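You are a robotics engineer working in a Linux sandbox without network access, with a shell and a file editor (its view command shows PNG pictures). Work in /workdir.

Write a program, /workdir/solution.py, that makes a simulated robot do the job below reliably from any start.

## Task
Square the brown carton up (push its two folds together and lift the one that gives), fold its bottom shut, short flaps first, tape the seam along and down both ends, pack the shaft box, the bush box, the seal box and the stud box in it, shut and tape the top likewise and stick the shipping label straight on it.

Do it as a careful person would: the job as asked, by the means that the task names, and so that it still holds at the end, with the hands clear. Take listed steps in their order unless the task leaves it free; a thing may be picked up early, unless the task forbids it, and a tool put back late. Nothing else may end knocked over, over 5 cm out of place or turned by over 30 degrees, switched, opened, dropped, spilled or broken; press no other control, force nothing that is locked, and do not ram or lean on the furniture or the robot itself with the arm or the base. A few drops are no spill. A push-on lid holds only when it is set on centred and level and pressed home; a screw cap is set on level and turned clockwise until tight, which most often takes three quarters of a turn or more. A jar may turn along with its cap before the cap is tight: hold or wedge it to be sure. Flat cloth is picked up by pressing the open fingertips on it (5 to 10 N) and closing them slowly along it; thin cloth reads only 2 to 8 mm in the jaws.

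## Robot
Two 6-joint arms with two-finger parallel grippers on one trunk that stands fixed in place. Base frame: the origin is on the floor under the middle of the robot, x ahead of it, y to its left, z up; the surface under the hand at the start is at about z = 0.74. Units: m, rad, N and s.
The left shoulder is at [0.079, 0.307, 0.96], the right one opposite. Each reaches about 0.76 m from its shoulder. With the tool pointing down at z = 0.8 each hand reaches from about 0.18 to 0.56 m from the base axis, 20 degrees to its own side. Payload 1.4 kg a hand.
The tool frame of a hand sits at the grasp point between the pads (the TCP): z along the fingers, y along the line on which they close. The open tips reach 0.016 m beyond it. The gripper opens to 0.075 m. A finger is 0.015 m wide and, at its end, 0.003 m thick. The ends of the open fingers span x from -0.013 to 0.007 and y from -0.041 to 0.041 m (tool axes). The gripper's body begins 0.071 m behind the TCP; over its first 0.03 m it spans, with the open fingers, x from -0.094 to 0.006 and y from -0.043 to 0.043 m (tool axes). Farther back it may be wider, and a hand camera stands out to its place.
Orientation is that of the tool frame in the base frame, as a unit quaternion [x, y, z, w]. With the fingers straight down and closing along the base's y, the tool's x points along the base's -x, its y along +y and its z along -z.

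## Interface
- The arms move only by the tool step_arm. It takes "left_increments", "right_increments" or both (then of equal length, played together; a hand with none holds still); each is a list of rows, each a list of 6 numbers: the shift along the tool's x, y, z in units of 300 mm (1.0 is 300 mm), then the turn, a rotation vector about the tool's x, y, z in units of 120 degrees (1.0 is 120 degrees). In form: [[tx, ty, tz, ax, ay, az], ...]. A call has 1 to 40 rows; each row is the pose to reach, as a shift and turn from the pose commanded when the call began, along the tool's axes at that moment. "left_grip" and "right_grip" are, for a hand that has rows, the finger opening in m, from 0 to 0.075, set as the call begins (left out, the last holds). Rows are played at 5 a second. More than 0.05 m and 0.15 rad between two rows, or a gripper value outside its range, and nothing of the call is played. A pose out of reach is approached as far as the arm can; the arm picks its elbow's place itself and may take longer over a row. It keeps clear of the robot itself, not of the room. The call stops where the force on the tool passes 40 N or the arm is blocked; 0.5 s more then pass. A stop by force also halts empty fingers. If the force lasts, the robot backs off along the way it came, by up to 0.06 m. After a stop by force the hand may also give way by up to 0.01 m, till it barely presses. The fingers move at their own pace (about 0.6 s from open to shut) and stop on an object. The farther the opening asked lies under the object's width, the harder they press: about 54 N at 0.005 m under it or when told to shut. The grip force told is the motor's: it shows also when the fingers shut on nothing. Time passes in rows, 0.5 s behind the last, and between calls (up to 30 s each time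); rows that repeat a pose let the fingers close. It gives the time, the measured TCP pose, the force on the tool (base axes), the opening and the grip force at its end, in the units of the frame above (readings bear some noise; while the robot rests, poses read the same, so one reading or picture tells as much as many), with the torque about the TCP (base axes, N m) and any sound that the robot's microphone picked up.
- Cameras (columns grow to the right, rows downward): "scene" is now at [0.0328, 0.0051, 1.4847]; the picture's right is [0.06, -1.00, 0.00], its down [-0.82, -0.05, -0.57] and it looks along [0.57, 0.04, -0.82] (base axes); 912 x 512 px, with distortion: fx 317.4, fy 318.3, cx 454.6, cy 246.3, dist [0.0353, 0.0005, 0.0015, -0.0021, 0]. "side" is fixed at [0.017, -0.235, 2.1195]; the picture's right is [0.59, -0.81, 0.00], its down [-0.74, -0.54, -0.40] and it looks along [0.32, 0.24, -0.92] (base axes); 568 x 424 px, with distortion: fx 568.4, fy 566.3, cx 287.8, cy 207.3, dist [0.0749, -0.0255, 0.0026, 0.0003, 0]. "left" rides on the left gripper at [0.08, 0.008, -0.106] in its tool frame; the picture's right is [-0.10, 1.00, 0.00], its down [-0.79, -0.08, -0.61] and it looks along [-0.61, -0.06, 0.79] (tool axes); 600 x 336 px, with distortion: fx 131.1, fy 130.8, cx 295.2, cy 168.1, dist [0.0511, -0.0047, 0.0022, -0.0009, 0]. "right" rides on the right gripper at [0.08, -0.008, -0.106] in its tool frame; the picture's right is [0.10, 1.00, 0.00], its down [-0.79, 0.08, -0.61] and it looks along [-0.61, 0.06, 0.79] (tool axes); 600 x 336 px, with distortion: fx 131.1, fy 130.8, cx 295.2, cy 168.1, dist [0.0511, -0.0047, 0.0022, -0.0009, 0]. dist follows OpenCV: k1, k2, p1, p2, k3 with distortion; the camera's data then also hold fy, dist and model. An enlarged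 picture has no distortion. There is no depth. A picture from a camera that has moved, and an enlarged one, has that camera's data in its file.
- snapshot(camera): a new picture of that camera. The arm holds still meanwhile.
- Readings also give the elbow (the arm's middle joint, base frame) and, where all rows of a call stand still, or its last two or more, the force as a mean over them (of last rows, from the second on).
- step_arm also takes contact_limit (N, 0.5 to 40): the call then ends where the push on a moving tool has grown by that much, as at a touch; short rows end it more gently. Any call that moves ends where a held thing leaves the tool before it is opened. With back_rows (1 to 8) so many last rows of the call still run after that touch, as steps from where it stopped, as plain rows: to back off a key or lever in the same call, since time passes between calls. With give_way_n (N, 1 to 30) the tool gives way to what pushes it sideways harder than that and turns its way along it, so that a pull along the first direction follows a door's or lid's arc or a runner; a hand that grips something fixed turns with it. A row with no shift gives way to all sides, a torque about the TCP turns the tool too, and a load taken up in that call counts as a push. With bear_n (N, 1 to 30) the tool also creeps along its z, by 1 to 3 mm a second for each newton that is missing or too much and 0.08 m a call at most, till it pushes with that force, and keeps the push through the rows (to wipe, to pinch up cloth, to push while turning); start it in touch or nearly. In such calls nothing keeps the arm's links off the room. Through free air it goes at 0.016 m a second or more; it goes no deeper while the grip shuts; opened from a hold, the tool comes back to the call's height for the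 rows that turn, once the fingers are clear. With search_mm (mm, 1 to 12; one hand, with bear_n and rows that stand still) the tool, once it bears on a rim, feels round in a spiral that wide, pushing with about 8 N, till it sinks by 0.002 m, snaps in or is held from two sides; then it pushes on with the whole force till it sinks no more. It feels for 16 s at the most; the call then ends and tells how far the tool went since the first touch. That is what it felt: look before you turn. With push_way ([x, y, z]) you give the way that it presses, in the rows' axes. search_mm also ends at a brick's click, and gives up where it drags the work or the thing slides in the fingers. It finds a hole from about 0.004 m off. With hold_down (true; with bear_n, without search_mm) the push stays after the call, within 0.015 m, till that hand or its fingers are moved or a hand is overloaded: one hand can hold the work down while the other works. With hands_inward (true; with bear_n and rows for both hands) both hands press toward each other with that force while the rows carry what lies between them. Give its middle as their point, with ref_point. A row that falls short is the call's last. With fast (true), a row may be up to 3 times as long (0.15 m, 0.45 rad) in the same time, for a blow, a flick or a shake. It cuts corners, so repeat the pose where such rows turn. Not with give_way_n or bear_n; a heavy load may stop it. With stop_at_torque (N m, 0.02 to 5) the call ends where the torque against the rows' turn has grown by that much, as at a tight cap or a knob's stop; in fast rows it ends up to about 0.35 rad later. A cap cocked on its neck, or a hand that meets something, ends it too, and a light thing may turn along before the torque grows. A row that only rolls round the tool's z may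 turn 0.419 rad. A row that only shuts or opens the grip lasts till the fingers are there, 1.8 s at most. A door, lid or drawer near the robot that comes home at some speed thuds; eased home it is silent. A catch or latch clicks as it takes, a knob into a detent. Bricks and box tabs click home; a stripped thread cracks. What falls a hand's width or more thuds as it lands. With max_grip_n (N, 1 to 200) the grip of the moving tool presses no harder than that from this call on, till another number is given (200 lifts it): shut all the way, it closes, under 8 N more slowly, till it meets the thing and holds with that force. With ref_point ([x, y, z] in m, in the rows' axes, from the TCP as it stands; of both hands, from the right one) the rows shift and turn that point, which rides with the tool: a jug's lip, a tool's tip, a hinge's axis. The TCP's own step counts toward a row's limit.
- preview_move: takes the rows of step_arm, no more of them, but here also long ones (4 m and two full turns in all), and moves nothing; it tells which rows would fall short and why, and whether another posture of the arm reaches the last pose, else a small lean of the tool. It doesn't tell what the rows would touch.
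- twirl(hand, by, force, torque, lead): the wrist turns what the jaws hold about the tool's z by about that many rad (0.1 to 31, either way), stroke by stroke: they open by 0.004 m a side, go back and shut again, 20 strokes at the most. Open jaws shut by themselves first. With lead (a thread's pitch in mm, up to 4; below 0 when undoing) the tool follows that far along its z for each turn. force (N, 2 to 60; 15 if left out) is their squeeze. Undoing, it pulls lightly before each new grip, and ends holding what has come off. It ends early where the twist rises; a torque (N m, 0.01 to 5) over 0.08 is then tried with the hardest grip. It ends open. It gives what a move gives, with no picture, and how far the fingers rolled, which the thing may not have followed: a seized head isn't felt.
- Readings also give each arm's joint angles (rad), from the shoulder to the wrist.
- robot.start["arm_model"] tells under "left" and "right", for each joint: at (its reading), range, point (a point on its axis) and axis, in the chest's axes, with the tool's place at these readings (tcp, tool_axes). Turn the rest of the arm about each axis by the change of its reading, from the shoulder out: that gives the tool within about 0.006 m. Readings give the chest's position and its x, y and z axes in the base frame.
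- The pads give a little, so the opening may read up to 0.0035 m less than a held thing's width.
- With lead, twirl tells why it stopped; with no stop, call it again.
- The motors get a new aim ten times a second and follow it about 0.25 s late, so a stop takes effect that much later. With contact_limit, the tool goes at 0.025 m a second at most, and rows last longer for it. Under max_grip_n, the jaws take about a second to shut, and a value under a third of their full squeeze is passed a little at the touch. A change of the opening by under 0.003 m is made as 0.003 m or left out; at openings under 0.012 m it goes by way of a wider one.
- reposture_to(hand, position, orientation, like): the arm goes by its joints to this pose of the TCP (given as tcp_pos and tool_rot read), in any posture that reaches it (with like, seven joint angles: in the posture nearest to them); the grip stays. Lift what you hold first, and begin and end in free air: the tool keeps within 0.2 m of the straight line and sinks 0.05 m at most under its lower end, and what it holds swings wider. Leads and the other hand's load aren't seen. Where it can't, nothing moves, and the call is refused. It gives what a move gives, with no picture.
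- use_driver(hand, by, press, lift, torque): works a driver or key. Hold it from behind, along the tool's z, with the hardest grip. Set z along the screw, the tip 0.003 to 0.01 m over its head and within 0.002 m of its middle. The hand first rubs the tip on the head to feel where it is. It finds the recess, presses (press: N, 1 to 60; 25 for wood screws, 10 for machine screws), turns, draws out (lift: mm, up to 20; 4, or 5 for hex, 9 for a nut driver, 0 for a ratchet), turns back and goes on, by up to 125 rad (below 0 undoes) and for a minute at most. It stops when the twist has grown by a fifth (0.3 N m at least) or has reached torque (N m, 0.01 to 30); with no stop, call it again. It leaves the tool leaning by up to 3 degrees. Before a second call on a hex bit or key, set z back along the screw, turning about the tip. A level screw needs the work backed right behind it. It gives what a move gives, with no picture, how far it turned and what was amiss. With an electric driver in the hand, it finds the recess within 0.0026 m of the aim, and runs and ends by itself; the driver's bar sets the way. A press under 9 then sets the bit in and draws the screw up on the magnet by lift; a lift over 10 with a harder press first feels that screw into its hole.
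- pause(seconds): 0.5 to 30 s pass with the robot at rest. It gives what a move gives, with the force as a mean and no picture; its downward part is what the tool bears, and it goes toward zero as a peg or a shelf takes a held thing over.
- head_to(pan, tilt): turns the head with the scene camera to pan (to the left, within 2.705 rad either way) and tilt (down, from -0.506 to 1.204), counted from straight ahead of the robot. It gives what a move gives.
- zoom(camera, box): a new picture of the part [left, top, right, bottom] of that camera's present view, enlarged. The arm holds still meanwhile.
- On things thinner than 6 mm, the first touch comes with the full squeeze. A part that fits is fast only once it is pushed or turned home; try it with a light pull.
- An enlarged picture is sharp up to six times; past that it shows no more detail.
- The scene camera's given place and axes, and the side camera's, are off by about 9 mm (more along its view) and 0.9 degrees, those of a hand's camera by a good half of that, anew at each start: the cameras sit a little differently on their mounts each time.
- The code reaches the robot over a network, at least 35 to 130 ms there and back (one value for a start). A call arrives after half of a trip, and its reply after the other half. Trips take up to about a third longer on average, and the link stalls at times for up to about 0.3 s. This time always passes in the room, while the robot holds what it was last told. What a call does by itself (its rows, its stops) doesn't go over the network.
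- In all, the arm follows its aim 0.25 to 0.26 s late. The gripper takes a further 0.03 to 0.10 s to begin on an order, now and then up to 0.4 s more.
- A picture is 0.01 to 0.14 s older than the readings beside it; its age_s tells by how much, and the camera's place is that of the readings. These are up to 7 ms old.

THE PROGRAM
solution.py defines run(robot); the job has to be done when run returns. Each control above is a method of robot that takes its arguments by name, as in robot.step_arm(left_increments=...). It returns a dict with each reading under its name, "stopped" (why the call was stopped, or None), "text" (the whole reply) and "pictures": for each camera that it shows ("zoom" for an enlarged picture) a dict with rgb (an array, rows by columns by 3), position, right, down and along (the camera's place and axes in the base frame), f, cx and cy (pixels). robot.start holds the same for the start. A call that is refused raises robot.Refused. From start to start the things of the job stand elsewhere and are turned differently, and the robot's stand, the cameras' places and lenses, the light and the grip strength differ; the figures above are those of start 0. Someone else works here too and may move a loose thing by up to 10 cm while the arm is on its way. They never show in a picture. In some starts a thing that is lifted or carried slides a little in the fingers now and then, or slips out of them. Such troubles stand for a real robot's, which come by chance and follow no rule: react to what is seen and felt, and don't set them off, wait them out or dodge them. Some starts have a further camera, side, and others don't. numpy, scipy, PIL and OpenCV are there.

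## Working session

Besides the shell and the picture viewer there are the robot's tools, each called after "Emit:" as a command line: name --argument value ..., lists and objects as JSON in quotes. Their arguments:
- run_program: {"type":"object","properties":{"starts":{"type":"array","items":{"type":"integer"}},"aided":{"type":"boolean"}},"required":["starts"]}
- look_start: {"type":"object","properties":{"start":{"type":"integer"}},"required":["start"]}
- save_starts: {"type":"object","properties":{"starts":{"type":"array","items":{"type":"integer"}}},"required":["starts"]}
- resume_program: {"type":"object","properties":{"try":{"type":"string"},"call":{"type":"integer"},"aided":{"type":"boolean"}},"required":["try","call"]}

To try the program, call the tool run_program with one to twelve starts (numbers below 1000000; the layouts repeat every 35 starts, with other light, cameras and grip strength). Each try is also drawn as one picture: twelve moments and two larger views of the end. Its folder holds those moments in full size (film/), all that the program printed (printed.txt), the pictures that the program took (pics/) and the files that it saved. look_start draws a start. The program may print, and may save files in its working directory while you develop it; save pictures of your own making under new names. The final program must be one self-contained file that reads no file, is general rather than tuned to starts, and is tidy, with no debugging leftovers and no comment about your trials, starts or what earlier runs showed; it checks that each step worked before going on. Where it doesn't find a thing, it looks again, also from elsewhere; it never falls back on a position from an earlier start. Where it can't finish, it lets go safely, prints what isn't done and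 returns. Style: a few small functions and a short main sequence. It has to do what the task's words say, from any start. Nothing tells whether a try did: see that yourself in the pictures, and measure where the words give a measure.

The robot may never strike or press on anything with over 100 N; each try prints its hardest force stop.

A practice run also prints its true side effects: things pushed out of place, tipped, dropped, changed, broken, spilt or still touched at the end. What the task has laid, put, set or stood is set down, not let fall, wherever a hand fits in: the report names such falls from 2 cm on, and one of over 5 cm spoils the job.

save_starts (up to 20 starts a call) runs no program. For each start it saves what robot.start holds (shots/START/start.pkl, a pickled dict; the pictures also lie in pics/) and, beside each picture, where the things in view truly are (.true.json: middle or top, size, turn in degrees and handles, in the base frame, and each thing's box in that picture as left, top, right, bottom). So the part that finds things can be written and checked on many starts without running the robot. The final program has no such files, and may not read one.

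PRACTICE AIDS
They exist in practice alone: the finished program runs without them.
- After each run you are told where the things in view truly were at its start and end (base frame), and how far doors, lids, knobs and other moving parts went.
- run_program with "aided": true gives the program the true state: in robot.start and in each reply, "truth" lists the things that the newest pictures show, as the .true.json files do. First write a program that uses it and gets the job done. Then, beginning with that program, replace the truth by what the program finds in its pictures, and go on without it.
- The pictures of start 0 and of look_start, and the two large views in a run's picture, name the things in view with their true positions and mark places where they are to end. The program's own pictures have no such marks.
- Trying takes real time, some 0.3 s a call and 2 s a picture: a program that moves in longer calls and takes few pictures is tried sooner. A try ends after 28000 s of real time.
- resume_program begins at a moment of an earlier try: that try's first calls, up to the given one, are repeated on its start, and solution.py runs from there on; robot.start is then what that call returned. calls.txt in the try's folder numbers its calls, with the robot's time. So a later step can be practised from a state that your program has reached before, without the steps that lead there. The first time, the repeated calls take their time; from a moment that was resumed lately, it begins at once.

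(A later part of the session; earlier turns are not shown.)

```bash
cd /workdir && sed -n 1,340p src/e_job.py
```

```text
# ---------------------------------------------------------------- picking and placing

ABOVE = 0.055 * Z


def pick(rig, hand, name, grasp, width, force):
    """Takes a thing by this grasp (a pose in its frame) and lifts it a little; False if the jaws missed it."""
    T = rig.places[name] @ grasp
    rig.travel(hand, moved(T, ABOVE), min(0.075, width + 0.03))
    rig.track({hand: [moved(T, 0.04 * Z), T]}, cap=3)
    rig.grip(hand, 0, force)
    rig.shift(**{hand: 0.035 * Z})
    if abs(rig.opening(hand) - width) > 0.007:
        rig.move({hand: T})
        rig.grip(hand, 0.075)
        rig.shift(**{hand: ABOVE})
        return False
    rig.load[hand] = balls_of(name, np.linalg.inv(grasp))
    del rig.blocks[name]
    return True


def release(rig, hand, name, place, spread=0.03):
    rig.grip(hand, min(0.075, rig.opening(hand) + spread))
    rig.load[hand] = NOTHING
    note(rig, name, place)


def set_down(rig, hand, name, grasp, place):
    T = place @ grasp
    rig.travel(hand, moved(T, 0.04 * Z), step=0.03)
    rig.track({hand: moved(T, 0.015 * Z)}, tries=2)
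    rig.move({hand: [moved(rig.told[hand], -0.015 * Z), moved(T, -0.002 * Z)]}, 0.008)
    release(rig, hand, name, place)
    rig.shift(**{hand: ABOVE + 0.01 * Z})


def on_table(rig, points):
    """How far the outermost of these points lies inside the table's edges."""
    return -clearance(np.c_[points[:, :2], np.full((len(points), 2), [-1, 0])][:, None], [rig.table]).max()


def spots(xs, ys, yaws, z=TABLE):
    return [flat(x, y, yaw, z) for x in xs for y in ys for yaw in yaws]


def drag(rig, start, goal, height, reach):
    """Slides the carton with a fingertip of each hand pressed on its top; reach gives their places along it."""
    path = [between(start, goal, s) for s in np.linspace(0, 1, 9)]
    touches, others = {}, [None] * 3
    for hand, along in zip(HANDS, reach):
        def balls(poses):
            return arm_balls(hand, np.array([joints(hand, T) for T in poses[::4]]), hand_balls(0))

        def room(poses):
            apart = min(clearance(mine[None], [], theirs)[0] for mine, theirs in zip(balls(poses), others))
            return min(0.02, apart - 0.01, rig.rate(hand, [moved(T, up * Z) for T in poses[::4] for up in (0.01, 0.04)], ('carton',)))

        touches[hand] = best([[tip(put(T, [0, along, height]), aim(-azimuth * SIGN[hand], lean)) for T in path]
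                              for lean in (25, 10, 37) for azimuth in (45, 20, 70, 0)], room, -0.005)
        others = balls(touches[hand])
    for hand, poses in touches.items():
        rig.travel(hand, moved(poses[0], 0.04 * Z), 0)
    rig.track({hand: moved(poses[0], 0.012 * Z) for hand, poses in touches.items()}, cap=3)
    rig.move({hand: poses[0] for hand, poses in touches.items()}, 0.01)
    way = {hand: unit(tip_of(poses[-1]) - tip_of(poses[0]) + 1e-6 * Z) for hand, poses in touches.items()}
    rig.move({hand: [pushing(hand, poses[0], -4 * Z)] + [pushing(hand, T, 2 * way[hand] - 4 * Z) for T in poses]
              for hand, poses in touches.items()}, 0.01)
    rig.shift(left=0.05 * Z, right=0.05 * Z)


# ---------------------------------------------------------------- the gun

TAPING_GRASP = pose(HANDLE, aim(180))


def plain_grasp(lean):
    return pose(HANDLE, aim(0, lean))


def gun_room(rig, place, grasps):
    """Room to spare for the gun at this place, and for the hand at these grasps."""
    balls = balls_of('gun', moved(place, 0.012 * Z))
    room = clearance(balls[None], rig.obstacles(('gun', 'table')))[0]
    return min(room, on_table(rig, balls[6:]), *(rig.rate('right', moved(place @ G, up * Z), ('gun',), 0.05) + 0.3 * (up - 0.01) for G in grasps for up in (0.01, 0.05)))


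def take_gun(rig, grasp):
    for _ in range(3):
        find_gun(rig)
        if pick(rig, 'right', 'gun', grasp, 0.022, 200):
            return
        rig.retire('right')
    raise Trouble('the tape gun could not be taken')


def turning_place(rig, C, height, lean):
    """The room at the place on the carton where the gun can lie so that the hand can take it either way round, and that place."""
    def room(T):
        poses = [moved(T @ G, up * Z) for G in (plain_grasp(lean), TAPING_GRASP) for up in (0.02, 0.055)]
        spare = 0.1 * margin('right', poses)
        return spare if spare < 0 else min(clearance(balls_of('gun', T)[None], rig.obstacles(('gun', 'carton', 'table')))[0], rig.rate('right', poses, ('gun', 'carton'), 0.05))

    xs, ys = ((-0.06, -0.03, 0), np.arange(-0.24, 0.04, 0.03)) if height < 0.05 else ((-0.03, 0), (-0.06, -0.03, 0, 0.03))
    places = [pose(put(C, [x, y, height]), turn(Z, yaw)) @ pose([-0.03, 0, 0]) for x in xs for y in ys for yaw in range(-100, -20, 10)]
    return max(((room(T), T) for T in places), key=lambda pair: pair[0])


def park_gun(rig):
    """Lays the gun, held for taping, as far to the right as there is room."""
    places = spots(np.arange(0.25, 0.6, 0.03), np.arange(-0.63, -0.1, 0.03), range(75, 300, 15))
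    places = sorted((T for T in places if margin('right', T @ TAPING_GRASP) > 0.12), key=lambda T: balls_of('gun', T)[:, 1].max())
    place = next((T for T in places if gun_room(rig, T, [TAPING_GRASP]) > 0.012), None)
    if place is None:
        raise Trouble('there is no room for the tape gun')
    set_down(rig, 'right', 'gun', TAPING_GRASP, place)


def home_lean(rig, ignore=()):
    return best((0, 15, 30), lambda lean: min(0.015, rig.rate('right', [moved(rig.places['gun home'] @ plain_grasp(lean), up * Z) for up in (0, 0.065)], ('gun', 'table') + ignore)))


def ready_gun(rig):
    """Turns the gun round, since the wrist can tape with it only when it holds it back to front."""
    lean = home_lean(rig)
    place = turning_place(rig, rig.places['carton'], 0.012, lean)[1]
    take_gun(rig, plain_grasp(lean))
    set_down(rig, 'right', 'gun', plain_grasp(lean), place)
    take_gun(rig, TAPING_GRASP)
    park_gun(rig)


def return_gun(rig):
    """Slides the finished carton to where the label can be put on, and turns the gun round on it again."""
    park_gun(rig)
    lean, home = home_lean(rig, ('carton',)), balls_of('gun', rig.places['gun home'])[None]
    goals = [C for C in spots((0.44, 0.48), (0.05, 0.09, 0.13), (25, 0, 90))
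             if standing_room(rig, C, 0.1) > 0.01 and clearance(home, [block(C, *SHAPES['top shut'][0])])[0] > 0.03]
    goals = [C for yaw in (25, 0, 90) for C in goals if abs(yaw_of(C) - yaw) < 1 and turning_place(rig, C, CREASE['top'] + 0.003, lean)[0] > 0.008]
    goal = best([next(C for C in goals if round(yaw_of(C)) == yaw) for yaw in {round(yaw_of(C)) for C in goals}], lambda C: 200 - label_plan(rig, label_places(C))[0])
    slide_shut(rig, 'top', goal, lambda C, tries: gap(C, goal)[0] < 0.02 and gap(C, goal)[1] < 0.15)
    rig.retire('left')
    take_gun(rig, TAPING_GRASP)
    set_down(rig, 'right', 'gun', TAPING_GRASP, turning_place(rig, rig.places['carton'], CREASE['top'] + 0.003, lean)[1])
    take_gun(rig, plain_grasp(lean))
    set_down(rig, 'right', 'gun', plain_grasp(lean), rig.places['gun home'])


# ---------------------------------------------------------------- squaring and turning

def at_fold(C, hand, point, lean=45):
    return C @ tip(point, turn(X, -lean * SIGN[hand]) @ aim(0))


def fold_at(angle):
    """The right fold of the carton as it is opened."""
    return np.array([0, -0.12, 0.004]) + 0.168 * turn(X, -angle) @ -Y


def clamp(C, hand, centre, pitch, out=0.0):
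    """Fingertips against an end wall."""
    R = turn(Y, pitch) @ axes(turn(X, -78 * SIGN[hand]) @ -Z, Z)
    return C @ tip(centre + (0.12 + out) * SIGN[hand] * Y - 0.005 * R[:, 0], R)


# For each quarter turn: the tilts (0 is bottom up), how far the bottom reaches, the grip point and the jaws' opening.
TURNS = {1: ((-90, 0), DEPTH + FLAP, np.array([0, 0, 0.02]), 0.05),
         2: ((0, -90), DEPTH + 0.004, np.array([0.02, 0, 0]), 0.05),
         3: ((-90, -180), DEPTH + 0.004, np.array([0.02, 0, 0.01]), 0.035)}


def quarter_turn(number, start, goal):
    """Frames, grip points and angles by which the carton is turned."""
    tilts, bottom, grip, _ = TURNS[number]

    def height(tilt):
        up = np.cos(np.radians(tilt))
        return max(-up * bottom, up * (DEPTH + FLAP)) + 0.089 * abs(np.sin(np.radians(tilt)))

    shares = np.r_[0, np.linspace(0, 1, 10), 1]
    lifts = np.r_[0, np.full(10, 0.03), 0]
    turned = shares * (tilts[1] - tilts[0])
    return [(between(start, goal, s), (height(tilts[0] + a) + lift) * Z + turn(Y, a) @ grip, a + 90 * (number > 1))
            for s, a, lift in zip(shares, turned, lifts)]


def turn_plan(rig, number, start, goal, ignore=()):
    """The room that a quarter turn leaves, and each hand's best roll for it."""
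    stages, rolls, spare = quarter_turn(number, start, goal), {}, 1

    def rate(hand, roll):
        poses = [clamp(C, hand, p, a + roll) for C, p, a in stages[4:9:2]]
        poses += [clamp(C, hand, p, a + roll, out) for C, p, a in (stages[0], stages[-1]) for out in (0, 0.02)]
        return rig.rate(hand, poses, ('carton',) + ignore, TURNS[number][3])

    for hand in HANDS[::-1]:
        room, rolls[hand] = max((rate(hand, roll), roll) for roll in (-90, -75, -60, -45))
        spare = min(spare, room)
        if ignore and spare < -0.01:
            break
    return spare, rolls


def stations():
    """Places where the carton faces the robot, so that both hands reach it alike."""
    return [flat(x, y, np.degrees(np.arctan2(y, x - 0.06)) + skew)
            for x in (0.39, 0.42, 0.45, 0.48) for y in np.arange(0, 0.21, 0.03) for skew in (-6, -3, 0, 3)]


def outline(C, low, high):
    return put(C, [[x, y, 0] for x in (low[0], high[0]) for y in (low[1], high[1])])


def standing_room(rig, C, half):
    """Room round the carton that reaches so far across, and how safely it stands on the table."""
    rim = np.vstack([rod([x, -0.125, 0.03], [x, 0.125, 0.03], 0, 4) for x in (-half, half)])
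    return min(clearance(np.c_[put(C, rim[:, :3]), rim[:, 3]][None], rig.obstacles(('carton', 'table', *BOXES)))[0],
               on_table(rig, outline(C, [-0.04, -0.12], [0.04, 0.12])) - 0.015)


def rate_station(rig, C):
    room = min(standing_room(rig, C, 0.137), 0.01 + 0.1 * swing_poses(C, C, 'bottom')[0])
    return room if room < 0 else min(room, *(turn_plan(rig, n, C, C, tuple(BOXES))[0] for n in TURNS))


def rate_bench(rig, C):
    """How well the open carton stands for folding its short flaps and for packing."""
    return min(standing_room(rig, C, 0.1), 0.1 * swing_poses(C, C, 'bottom')[0], 0.1 * margin('left', inside(C, 'stud box', -0.036, 0.012, 0.02, 0)),
               rig.rate('left', long_flap(C, 'top', 'left', -1, 0, 0.025, 0.03), ('carton', *BOXES)),
               *(short_flap_skew(rig, C, end, hand)[0] for hand in HANDS for end in CREASE))


def rate_squaring(rig, C, station):
    boxes = tuple(BOXES)
    poses = {'left': [at_fold(C, 'left', [0, 0.14, 0.02]), at_fold(C, 'left', [0, 0.12, 0.03], 62)],
             'right': [at_fold(C, 'right', [0, -0.31, 0.02]), cradle(C, 10, 0.06), cradle(C, 90), cradle(C, 135)]}
    rim = np.vstack([rod([x, -0.29, 0.02], [x, 0.12, 0.02], 0, 9) for x in (-0.137, 0, 0.137)])
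    room = clearance(np.c_[put(C, rim[:, :3]), rim[:, 3]][None], rig.obstacles(boxes + ('carton', 'table')))[0]
    spare = min(room, on_table(rig, outline(C, [-0.05, -0.29], [0.05, 0.14])) - 0.01,
                *(rig.rate(hand, poses[hand], boxes + ('carton', 'table')) for hand in HANDS))
    return spare if spare < -0.003 else min(spare, turn_plan(rig, 1, C, station, boxes)[0])


def choose_places(rig):
    """Where the carton is turned, where its flaps are folded, where it is taped and where it is squared."""
    now = rig.places['carton']
    station = best(stations(), lambda C: min(rate_station(rig, C), 0.01) - 0.02 * gap(C, flat(0.44, 0, 0))[0], -0.005)
    bench = best([station] + spots((0.39, 0.42, 0.45), (0, 0.04, 0.08), (0, 8)), lambda C: min(rate_bench(rig, C), 0.01) - 0.01 * gap(C, station)[0], 0)
    options = spots(np.arange(0.38, 0.49, 0.02), np.arange(0, 0.22, 0.03), range(-1, 24, 6))
    squaring = best(options, lambda C: min(rate_squaring(rig, C, station), 0.01) - 0.01 * gap(C, now)[0], -0.003)
    rig.places.update(station=station, bench=bench, squaring=squaring, **{end + ' taping': taping_place(rig, end, bench) for end in CREASE})


LEFT_FOLD, RUN_UP, JAWS = 0.121 * Y, 0.016 * Y, 0.028


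def squeeze(C, right, fold, force, left_lean=38, lift=1):
    """Commands under which the right hand, at this pose, pushes its fold toward the left fingertip."""
    way = C[:3, :3] @ unit(LEFT_FOLD - fold) * force
    return {'left': pushing('left', at_fold(C, 'left', LEFT_FOLD, left_lean), -way * [0.85, 0.85, 0] - (2 + 0.25 * force) * Z),
            'right': pushing('right', right, way + lift * Z)}


def span(rig):
    return np.linalg.norm(tip_of(rig.at('left')) - tip_of(rig.at('right')))


def nudge(C, jaws, angle, out=0.0):
    """The right hand with its upper fingertip in the middle of the fold; at angle 0 the lower one is on the table."""
    reach = (jaws / 2 + 0.003) * np.sqrt(0.5)
    return at_fold(C, 'right', fold_at(angle) + [0, -0.002 - reach - out, reach - 0.006])


def meet_folds(rig, C, jaws):
    """Stands the left fingertip on the table as a stop and pushes the carton up to it; C is where it then lies."""
    poses = {'left': at_fold(C, 'left', LEFT_FOLD, 38), 'right': nudge(C, jaws, 0, 0.03)}
    for hand, T in poses.items():
        rig.travel(hand, moved(T, 0.035 * Z), jaws * (hand == 'right'))
    rig.track({hand: moved(T, 0.012 * Z) for hand, T in poses.items()}, cap=3)
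    rig.move({hand: [T, pushing(hand, T, -(7 if hand == 'left' else 3) * Z)] for hand, T in poses.items()}, 0.008)
    hover = (rig.at('right')[2, 3] - poses['right'][2, 3] + 0.002) * Z
    rig.track({'right': [moved(nudge(C, jaws, 0, out), hover) for out in (0.03, 0.015)]}, cap=2, step=0.008)
    log('hover', hover[2], rig.at('right')[2, 3] - poses['right'][2, 3] - hover[2], tip_of(rig.at('left'))[2])
    return rig.move(squeeze(C, moved(nudge(C, jaws, 0), hover), fold_at(0), 10, lift=0), 0.006)


def press_folds(rig, C, jaws, stages):
    steps = [squeeze(C, nudge(C, jaws, angle), fold_at(angle), force) for angle, force in stages]
    rig.move({hand: [step[hand] for step in steps] for hand in HANDS}, 0.008)


def crack_open(rig, C, jaws):
    """Pushes the folds together and lifts the right one a little, so that it stays ajar; False if the carton stayed flat."""
    if not meet_folds(rig, C, jaws):
        return False
    before = span(rig)
    for stages in (((2, 24), (2, 24), (5, 24), (5, 24), (9, 22)), ((16, 16), (22, 12), (27, 10))):
        press_folds(rig, C, jaws, stages)
        log('crack', find_shear(rig, C), round(1000 * (span(rig) - before), 1))
        if span(rig) < before - 0.025:
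            return False
    gave = span(rig) < before - 0.005
    for stages in (((33, 8.5), (40, 7.5)), ((28, 6), (20, 4))):
        press_folds(rig, C, jaws, stages)
        log('crack', find_shear(rig, C), round(1000 * (span(rig) - before), 1))
    rig.move({'left': at_fold(C, 'left', LEFT_FOLD, 38), 'right': nudge(C, jaws, 20, 0.004)}, 0.01, {'right': 0.07})
    log('cracked', gave, find_shear(rig, C))
    return gave


def cradle(C, angle, out=0.0):
    """The right jaws, open by JAWS, astride the right fold."""
    below = max(angle, 45)
    lower = JAWS * np.sqrt(0.5) / np.sin(np.radians(below)) * turn(X, -below) @ Y
    return at_fold(C, 'right', fold_at(angle) + lower + JAWS / 2 * turn(X, -45) @ Z - out * Y)


def lift_fold(rig, C, angles):
    steps = [squeeze(C, cradle(C, a), fold_at(a), np.interp(a, [10, 16, 22, 30, 45, 90], [18, 15, 12, 9, 6.5, 4.5]),
                     np.interp(a, [10, 30, 75, 105], [38, 45, 45, 62])) for a in angles]
    rig.insist({hand: [step[hand] for step in steps] for hand in HANDS}, 0.009)
    log('lift', angles[-1], find_shear(rig, C), rig.at('right')[:3, 3] - cradle(C, angles[-1])[:3, 3], tip_of(rig.at('left')) - put(C, LEFT_FOLD), round(span(rig), 3))


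def square_up(rig):
    """Opens the carton and bends it past square, so that it springs back to square."""
    for jaws in (0.007, 0.01, 0.004, 0.007):
        C, out = place_flat(rig) @ pose(RUN_UP), 0
        if find_shear(rig, C) > 5.5:
            stop, out = at_fold(C, 'left', LEFT_FOLD, 38), RUN_UP[1]
            rig.travel('left', moved(stop, 0.035 * Z), 0)
            rig.move({'left': [stop, pushing('left', stop, -7 * Z)]}, 0.008)
            rig.travel('right', cradle(C, 14, 0.07), 0.07)
        elif not crack_open(rig, C, jaws):
            rig.shift(left=0.05 * Z, right=C[:3, :3] @ [0, -0.05, 0.04])
            continue
        rig.move({'right': [cradle(C, 13, 0.05), cradle(C, 13, out)]}, 0.012)
        rig.grip('right', JAWS)
```

```bash
cd /workdir && sed -n 341,680p src/e_job.py
```

```text
        for angles in ((14,), (22,), (30,), (45,)):
            lift_fold(rig, C, angles)
        if find_shear(rig, C) > 25:
            break
        rig.insist({'left': [at_fold(C, 'left', LEFT_FOLD)] * 2, 'right': [cradle(C, 25), cradle(C, 10)]}, 0.01)
        rig.grip('right', 0.07)
        rig.insist({'right': cradle(C, 10, 0.07)}, 0.012)
        rig.shift(left=0.05 * Z, right=0.05 * Z)
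    else:
        raise Trouble('the carton would not open')
    for angles in ((60, 75), (90, 105), (120,), (130,)):
        lift_fold(rig, C, angles)
    rig.call('pause', seconds=30)
    rig.insist({'right': [cradle(C, a) for a in (120, 105, 90)] + [backed(cradle(C, 85), 0.04)]}, 0.012)
    rig.insist({'left': at_fold(C, 'left', LEFT_FOLD + [0, 0.03, 0.004], 62)}, 0.012)
    rig.shift(left=C[:3, :3] @ [0, 0.03, 0.06])
    log('square', find_shear(rig, C))
    if abs(find_shear(rig, C) - 90) > 15:
        raise Trouble('the carton is not square')


def turn_over(rig, number, before, after):
    """Turns the carton by a quarter between both hands and sets it down at the station."""
    start = find_carton(rig, before)
    spare, rolls = turn_plan(rig, number, start, rig.places['station'])
    log('turn', number, spare, rolls)
    if spare < -0.035:
        raise Trouble('the carton stands where it cannot be turned')
    plan = quarter_turn(number, start, rig.places['station'])

    def poses(stages, out=0.0, force=0.0):
        return {hand: [pushing(hand, clamp(C, hand, p, a + rolls[hand], out), -force * SIGN[hand] * C[:3, 1]) for C, p, a in stages] for hand in HANDS}

    for hand, (T,) in poses(plan[:1], 0.02).items():
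        rig.travel(hand, T, TURNS[number][3])
    rig.move(poses(plan[:1]), 0.012)
    for stages in (plan[:1] + plan[:2], plan[2:7], plan[7:-1], plan[-1:]):
        rig.move(poses(stages, force=6), 0.011)
        log(' turning', turn_report(rig, stages[-1]))
    rig.move(poses(plan[-1:], 0.003), 0.006)
    rig.move(poses(plan[-1:], 0.035))
    note(rig, 'carton', rig.places['station'], after)


# ---------------------------------------------------------------- the flaps

def on_flap(C, end, way, angle, R, out, aside, up=0.068):
    """The hand, turned by R, with its fingertip on the outside of the flap that folds this way."""
    crease = CREASE[end] * Z - way * [WIDTH, LENGTH, 0] - 0.0035 * abs(way[1]) * Z
    return C @ tip(crease + aside + turn(np.cross(Z, way), angle) @ (up * Z - out * way), R)


def short_flap(C, end, hand, skew, angle, out=0.002):
    R = aim(-90 * SIGN[hand] + skew, np.interp(angle, [0, 30, 70, 130], [60, 45, 45, 15]))
    return on_flap(C, end, -SIGN[hand] * Y, angle, R, out, 0.025 * (end == 'top' and hand == 'right') * X)


def short_flap_skew(rig, C, end, hand):
    """The room that a hand has at its short flap, and how far it is best turned for it."""
    return max((min(0.012, rig.rate(hand, [short_flap(C, end, hand, skew, *at) for at in ((0, 0.04), (30, 0.06), (70,), (97,), (125,), (155,))], ('carton', *BOXES)))
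                - 1e-5 * abs(skew), skew) for skew in (0, -12, 12, -24, 24))


def long_flap(C, end, hand, side, angle, out=0.003, along=0.0, azimuth=-125, up=0.068):
    """A fingertip on the outside of the far (side 1) or near (side -1) long flap."""
    aims = ((azimuth, 50, 0), (-90, 25, -22)) if side > 0 else ((0, 65, 0), (0, 35, 0)) if hand == 'right' else ((-50, 55, 0), (-50, 35, 0))
    R = aim(*(np.interp(angle, [0, 90], pair) for pair in zip(*aims)))
    return on_flap(C, end, -side * X, angle, R, out, along * Y, up)


def bend(rig, on, spans, cap=12, force=0, brace=None):
    """Bends flaps through their spans of angles; the fingertips wait for the card, so as not to slide down it.

    brace gives the hand that keeps the carton in place meanwhile, its pose and how hard it bears down."""
    angle, last = min(a for a, _ in spans.values()), max(b for _, b in spans.values())
    for _ in range(8 + int(last - angle) // 8):
        goals, ways, push = {}, {}, {}
        for hand, span in spans.items():
            a = np.clip(angle, *span)
            goals[hand], ways[hand] = on(hand, a), unit(tip_of(on(hand, a + 1)) - tip_of(on(hand, a - 1)))
            push[hand] = force * min(1, (a - span[0]) / 28) * ways[hand]
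        if brace:
            hand, T, down = brace
            goals[hand], ways[hand] = rig.level(hand, T) if down else T, sum(ways.values()) * [-1, -1, 0]
            push[hand] = sum(push.values()) * [-1, -1, 0] - down * Z
        rig.track(goals, cap, push=push)
        lag = sum((tip_of(T) - tip_of(rig.at(hand))) @ ways[hand] for hand, T in goals.items()) / len(spans) / 0.0012
        log(' bend', round(angle), round(lag))
        if angle == last and lag < 6:
            return
        angle = min(last, angle + np.clip(20 - lag, 0, 14))


def fold_short_flaps(rig, end):
    """Bends both flaps far in and holds them, since card springs back; over the boxes a long flap traps the right one."""
    deepest = {'left': 155, 'right': 155 if end == 'bottom' else 97}

    def on(hand, *at):
        return short_flap(C, end, hand, skews[hand], *at)

    def let_go(*hands):
        rig.insist({hand: [on(hand, a) for a in np.linspace(deepest[hand], 45, 8)] + [on(hand, 30, 0.06)] for hand in hands}, 0.025)

    def trap(hand, angle, out=0.003):
        return long_flap(C, end, hand, -1, angle, out, 0.03)

    for tries in range(4):
        C = on_bench(rig, end)
        angles = find_flaps(rig, C, end)
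        if min(angles[hand] for hand in HANDS) > 76:
            return
        if tries == 3:
            raise Trouble('the short flaps would not stay in')
        skews = {hand: short_flap_skew(rig, C, end, hand)[1] for hand in HANDS}
        first = {hand: np.clip(angles[hand] - 10, -5, 70) for hand in HANDS}
        for hand in HANDS:
            rig.travel(hand, on(hand, first[hand], 0.04), 0)
        rig.track({hand: on(hand, first[hand], 0.015) for hand in HANDS}, cap=3)
        ahead = max(HANDS, key=first.get)
        if abs(first['left'] - first['right']) > 25:
            first[ahead] = 97
            bend(rig, on, {ahead: (angles[ahead], 97)})
        bend(rig, on, {hand: (first[hand], deepest[hand]) for hand in HANDS})
        rig.call('pause', seconds=30)
        if end == 'top':
            let_go('left')
            rig.travel('left', trap('left', 0, 0.025))
            bend(rig, trap, {'left': (0, 70)}, 8)
            let_go('right')
            rig.move({'left': [trap('left', 45), trap('left', 25, 0.04)]})
        else:
            let_go(*HANDS)


def swing_poses(start, goal, end):
    """The left jaws round the far flap's edge on the way from start to goal, and the margin that the joints keep."""
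    options = [[between(start, goal, s) @ pose([WIDTH, along, CREASE[end] + 0.072 + 0.004 * (lean > 70)], aim(-90, lean)) for s in np.linspace(0, 1, 6)]
               for along, lean in ((0.06, 50), (0.06, 62), (0.03, 62), (0.03, 68), (0.02, 75))]
    return max(((min(0.15, margin('left', poses + [moved(poses[k], 0.04 * Z) for k in (0, -1)])), poses) for poses in options), key=lambda pair: pair[0])


def swing_to(rig, end, goal):
    """Slides and turns the open carton by its far flap."""
    for _ in range(3):
        C = find_carton(rig, end + ' open')
        distance, angle = gap(C, goal)
        if distance < 0.015 and angle < 0.08:
            return C
        poses = swing_poses(C, goal, end)[1]
        rig.travel('left', moved(poses[0], 0.04 * Z), 0.07)
        rig.track({'left': [moved(poses[0], 0.025 * Z), poses[0]]}, cap=3)
        rig.grip('left', 0)
        rig.track({'left': poses[1:] + poses[-1:]}, cap=6, step=0.012)
        rig.grip('left', 0.05)
        rig.shift(left=0.045 * Z)
        note(rig, 'carton', goal, end + ' open')
    return find_carton(rig, end + ' open')


def on_bench(rig, end):
    C = find_carton(rig, end + ' open')
    return C if rate_bench(rig, C) > 0.003 or find_flaps(rig, C, end)['left'] > 76 else swing_to(rig, end, rig.places['bench'])


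def bend_long_flaps(rig, C, end, angles):
    """Bends one long flap down after the other, and the other hand keeps the carton from sliding away."""
    def on(hand, angle, out=0.003, up=0.068):
        return long_flap(C, end, hand, SIGN[hand], angle, out, azimuth=azimuth, up=up)

    azimuth = best((-155, -145, -135, -125, -115), lambda a: min(0.012, rig.rate('left', [long_flap(C, end, 'left', 1, *at, azimuth=a) for at in ((0, 0.035), (35, 0.05), (88,))], ('carton',))) - 1e-5 * a, -0.03)
    for hand in HANDS[::-1]:
        rig.travel(hand, on(hand, angles[hand], 0.035), 0.04 * (hand == 'right'))
    order, brace = HANDS[::-1], None
    if angles['right'] < 25:
        order, brace = HANDS, ('right', on('right', angles['right'], 0, 0.04), 0)
        rig.track({'right': on('right', angles['right'], 0.015, 0.04)}, cap=3)
    for hand in order:
        rig.lead[hand] = np.zeros(6)
        rig.track({hand: on(hand, angles[hand], 0.015)}, cap=3)
        bend(rig, on, {hand: (angles[hand] - 5, 88)}, 7, 4.5, brace)
        brace, rig.lead[hand] = (hand, on(hand, 88), 11), np.zeros(6)
        rig.move({hand: pushing(hand, on(hand, 88), -11 * Z)}, 0.012)
    rig.call('pause', seconds=4)
    rig.move({hand: [on(hand, a) for a in (75, 62, 50)] + [on(hand, 35, 0.05)] for hand in HANDS}, 0.02)


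def fold_long_flaps(rig, end):
    """Turns the carton to where it is taped, and bends its long flaps until they stay half shut."""
    rig.retire('right')
    for tries in range(4):
        C = find_carton(rig, end + ' open')
        if find_flaps(rig, C, end)['far'] < 15:
            C = swing_to(rig, end, rig.places[end + ' taping'])
        angles = find_flaps(rig, C, end)
        if min(angles['far'], angles['near']) > 40:
            return note(rig, 'carton', C, end + ' ajar')
        if tries < 3:
            bend_long_flaps(rig, C, end, {'left': angles['far'], 'right': angles['near']})
    raise Trouble('the long flaps would not stay down')


# ---------------------------------------------------------------- taping

def gun_on(C, end, along, up, tilt):
    """The right hand's pose with the roller's middle at this place on the seam's plane."""
    R = turn(X, tilt) @ np.column_stack([-Z, -Y, -X])
    return C @ pose([0, along, CREASE[end] + 0.0035 + up] - R @ ROLLER, R) @ TAPING_GRASP


def press_on(C, end, across, along, R, up=0.0):
    return C @ tip([across, along, CREASE[end] + 0.0035 + up], R)


# The fingertips grip only while they stand within some 40 degrees of square to the card.
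FIRST_HOLD = (0, 0.088, aim(-90, 34))
STROKE = ((-0.165, -0.06, -3), (-0.162, 0.035, -3), (0, 0.012, -25), (0.12, 0.012, -48), (0.137, -0.065, -48), (0.15, -0.06, -22))


def side_hold(rig, C, end):
    """How the left hand best holds the carton while the gun goes down its left end, and the room it has then."""
    gun = np.vstack([hand_balls(0.022), balls_of('gun', np.linalg.inv(TAPING_GRASP))])
    right = arm_balls('right', np.array([joints('right', gun_on(C, end, *at)) for at in STROKE[2:]]), gun).reshape(-1, 4)
    holds = [(0.066, along, aim(*angles)) for along in (0, 0.04, 0.08)
             for angles in ((-90, 25, -22), (-90, 15, -28), (-110, 28, -18), (-135, 33, -8), (-160, 34, 0))]
    holds = [hold for hold in holds if rig.rate('left', [press_on(C, end, *hold, up) for up in (0, 0.05)], ('carton', *BOXES)) > 0.01]
    rooms = [clearance(arm_balls('left', joints('left', press_on(C, end, *hold)), hand_balls(0)), [], right)[0] for hold in holds]
    return max(zip(rooms, holds), key=lambda pair: pair[0], default=(-1, None))


def taping_place(rig, end, station):
    def score(C):
        ignore = ('carton', 'table', 'gun') + tuple(BOXES)
        hold = press_on(C, end, *FIRST_HOLD)
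        spare = min(0.025, standing_room(rig, C, 0.1),
                    rig.rate('right', [gun_on(C, end, *at) for at in STROKE], ignore, 0.022, balls_of('gun', np.linalg.inv(TAPING_GRASP))),
                    0.2 * swing_poses(C, C, end)[0], rig.rate('left', [pushing('left', hold, -14 * Z), moved(hold, 0.085 * Z)], ignore, 0.055),
                    *(rig.rate(hand, [long_flap(C, end, hand, SIGN[hand], *at) for at in ((0, 0.035), (35, 0.05), (88,))], ignore) for hand in HANDS))
        return spare if spare < 0 else min(spare, side_hold(rig, C, end)[0] - 0.01) + 0.002 * (1 - gap(C, station)[1])

    return best(spots(np.arange(0.42, 0.55, 0.03), np.arange(-0.03, 0.1, 0.03), (45, 53, 60, 67)), score, -0.005)


def hold_down(rig, C, end, hold, stages, push):
    """Presses on the top with both left fingers, through stages of height and opening."""
    rig.travel('left', press_on(C, end, *hold, stages[0][0]), stages[0][1])
    for up, opening in stages[1:]:
        rig.track({'left': press_on(C, end, *hold, up)}, cap=12, grip={'left': opening})
    rig.move({'left': pushing('left', press_on(C, end, *hold, 0.003), C[:3, :3] @ push)}, 0.01)
    log('hold', tip_of(rig.at('left'))[2] - C[2, 3] - CREASE[end] - 0.0035, rig.force('left'), flaps(truth(rig)))


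class Stroke:
    """The roller's run over the carton; what it touches and what the camera sees tell how far off the readings are."""

    def __init__(self, rig, C, end):
        self.rig, self.C, self.end = rig, C, end
        self.error, self.doubt = np.zeros(3), 0.015 ** 2 * np.eye(3)
        self.sag, self.pull = np.zeros(6), np.zeros(3)

    def seam(self):
        return moved(self.C, (CREASE[self.end] + 0.0035) * Z)

    def place(self):
        """Where the roller's middle is, across, along and above the seam."""
        return put(np.linalg.inv(self.seam()), put(self.rig.at('right') @ np.linalg.inv(TAPING_GRASP), ROLLER) + self.error)

    def learn(self, ways, point):
        """Takes in that the roller's middle lies level with the point in each of these ways."""
        ways = np.atleast_2d(ways)
        self.doubt += 0.004 ** 2 * np.eye(3)
        gain = self.doubt @ ways.T @ np.linalg.inv(ways @ self.doubt @ ways.T + 0.002 ** 2 * np.eye(len(ways)))
        self.error += gain @ ways @ (point - put(self.seam(), self.place()))
        self.doubt -= gain @ ways @ self.doubt

    def sight(self):
        found = find_roller(self.rig, put(self.seam(), self.place()))
        if found is not None:
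            self.learn(*found)

    def roll(self, along, up, tilt, push=(0, 0), tries=1, step=0.01):
        """Runs the roller to this place, pushing along and up with these forces and pulling as the tape asks."""
        free, R = np.r_[0, push] == 0, self.C[:3, :3]
        T = moved(gun_on(self.C, self.end, along, up, tilt), -self.error)
        gun, q = T @ np.linalg.inv(TAPING_GRASP), joints('right', T)
        J = R.T @ jacobian('right', q, put(gun, ROLLER))
        for _ in range(tries):
            self.pull *= free
            lead = J.T @ (self.pull + np.r_[0, push]) / STIFFNESS + lead_for('right', T, 4.5 * Z, put(gun, [0.03, 0, 0.029]))
            self.rig.insist({'right': tool('right', q + lead + self.sag)}, step)
            miss = free * ([0, along, up] - self.place())
            self.pull = np.clip(self.pull + 0.7 * np.linalg.solve(J / STIFFNESS @ J.T, miss), -9, 9)
            log('roll', (along, up, tilt), push, roller_report(self.rig, self.C, self.end), 'est', (self.place() * 1000).round(), 'pull', self.pull.round(1), self.rig.heard[-12:])
            if np.linalg.norm(miss) < 0.004:
                break
        return T

    def settle(self, *at):
        """Goes to a place in free air and learns how far the arm sags there."""
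        T = self.roll(*at, step=0.02)
        self.sag += 0.8 * (joints('right', T) - joints('right', self.rig.at('right')))
        self.pull = np.zeros(3)

    def touch(self, along, up, tilt, push):
        """Bears on the carton and learns where its face is."""
        self.roll(along, up, tilt, push)
        k = 1 if push[0] else 2
        if abs(self.place()[k] - (along, up)[k - 1]) > 0.028:
            raise Trouble('the roller missed the carton')
        self.learn(self.C[:3, k], put(self.seam(), [0, along, up]))
        self.roll(along, self.place()[2] if k == 1 else up, tilt, push)


def tape(rig, end):
    """Lays one strip up the right end, along the seam and down the left end, and cuts it."""
    take_gun(rig, TAPING_GRASP)
    C = find_carton(rig, end + ' ajar')
    hold_down(rig, C, end, FIRST_HOLD, ((0.085, 0.075), (0.048, 0.075), (0.036, 0.062), (0.025, 0.053), (0.014, 0.048), (0.005, 0.042)), [0, -3, -14])
    C = find_carton(rig, end + ' shut')
    rig.travel('right', gun_on(C, end, -0.15, 0.05, -3), step=0.035)
    stroke, rig.heard, wall = Stroke(rig, C, end), '', 0.1365
    stroke.settle(-0.16, 0.03, -3)
    stroke.sight()
    stroke.roll(-0.163, -0.064, -3, tries=2, step=0.02)
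    stroke.touch(-wall, -0.064, -3, (7, 0))
    for up in (-0.035, -0.005):
        stroke.roll(-wall, up, -3, (7, 0))
    stroke.roll(-wall, 0.028, -3, tries=3)
    stroke.sight()
    stroke.roll(-0.109, 0.028, -3, tries=4)
    stroke.touch(-0.109, 0.0125, -3, (0, -7))
    stroke.sight()
    for along, tilt in ((-0.08, -6), (-0.05, -10), (-0.02, -15)):
        stroke.roll(along, 0.0125, tilt, (0, -7))
    rig.shift(left=0.05 * Z)
    hold_down(rig, C, end, side_hold(rig, C, end)[1], ((0.04, 0), (0.01, 0)), [0, 2, -13])
    stroke.C = find_carton(rig, end + ' shut')
    for along, tilt in ((0.02, -28), (0.05, -40), (0.08, -48)):
        stroke.sight()
        stroke.roll(along, 0.0125, tilt, (0, -7))
    stroke.touch(0.09, 0.0125, -48, (0, -7))
```

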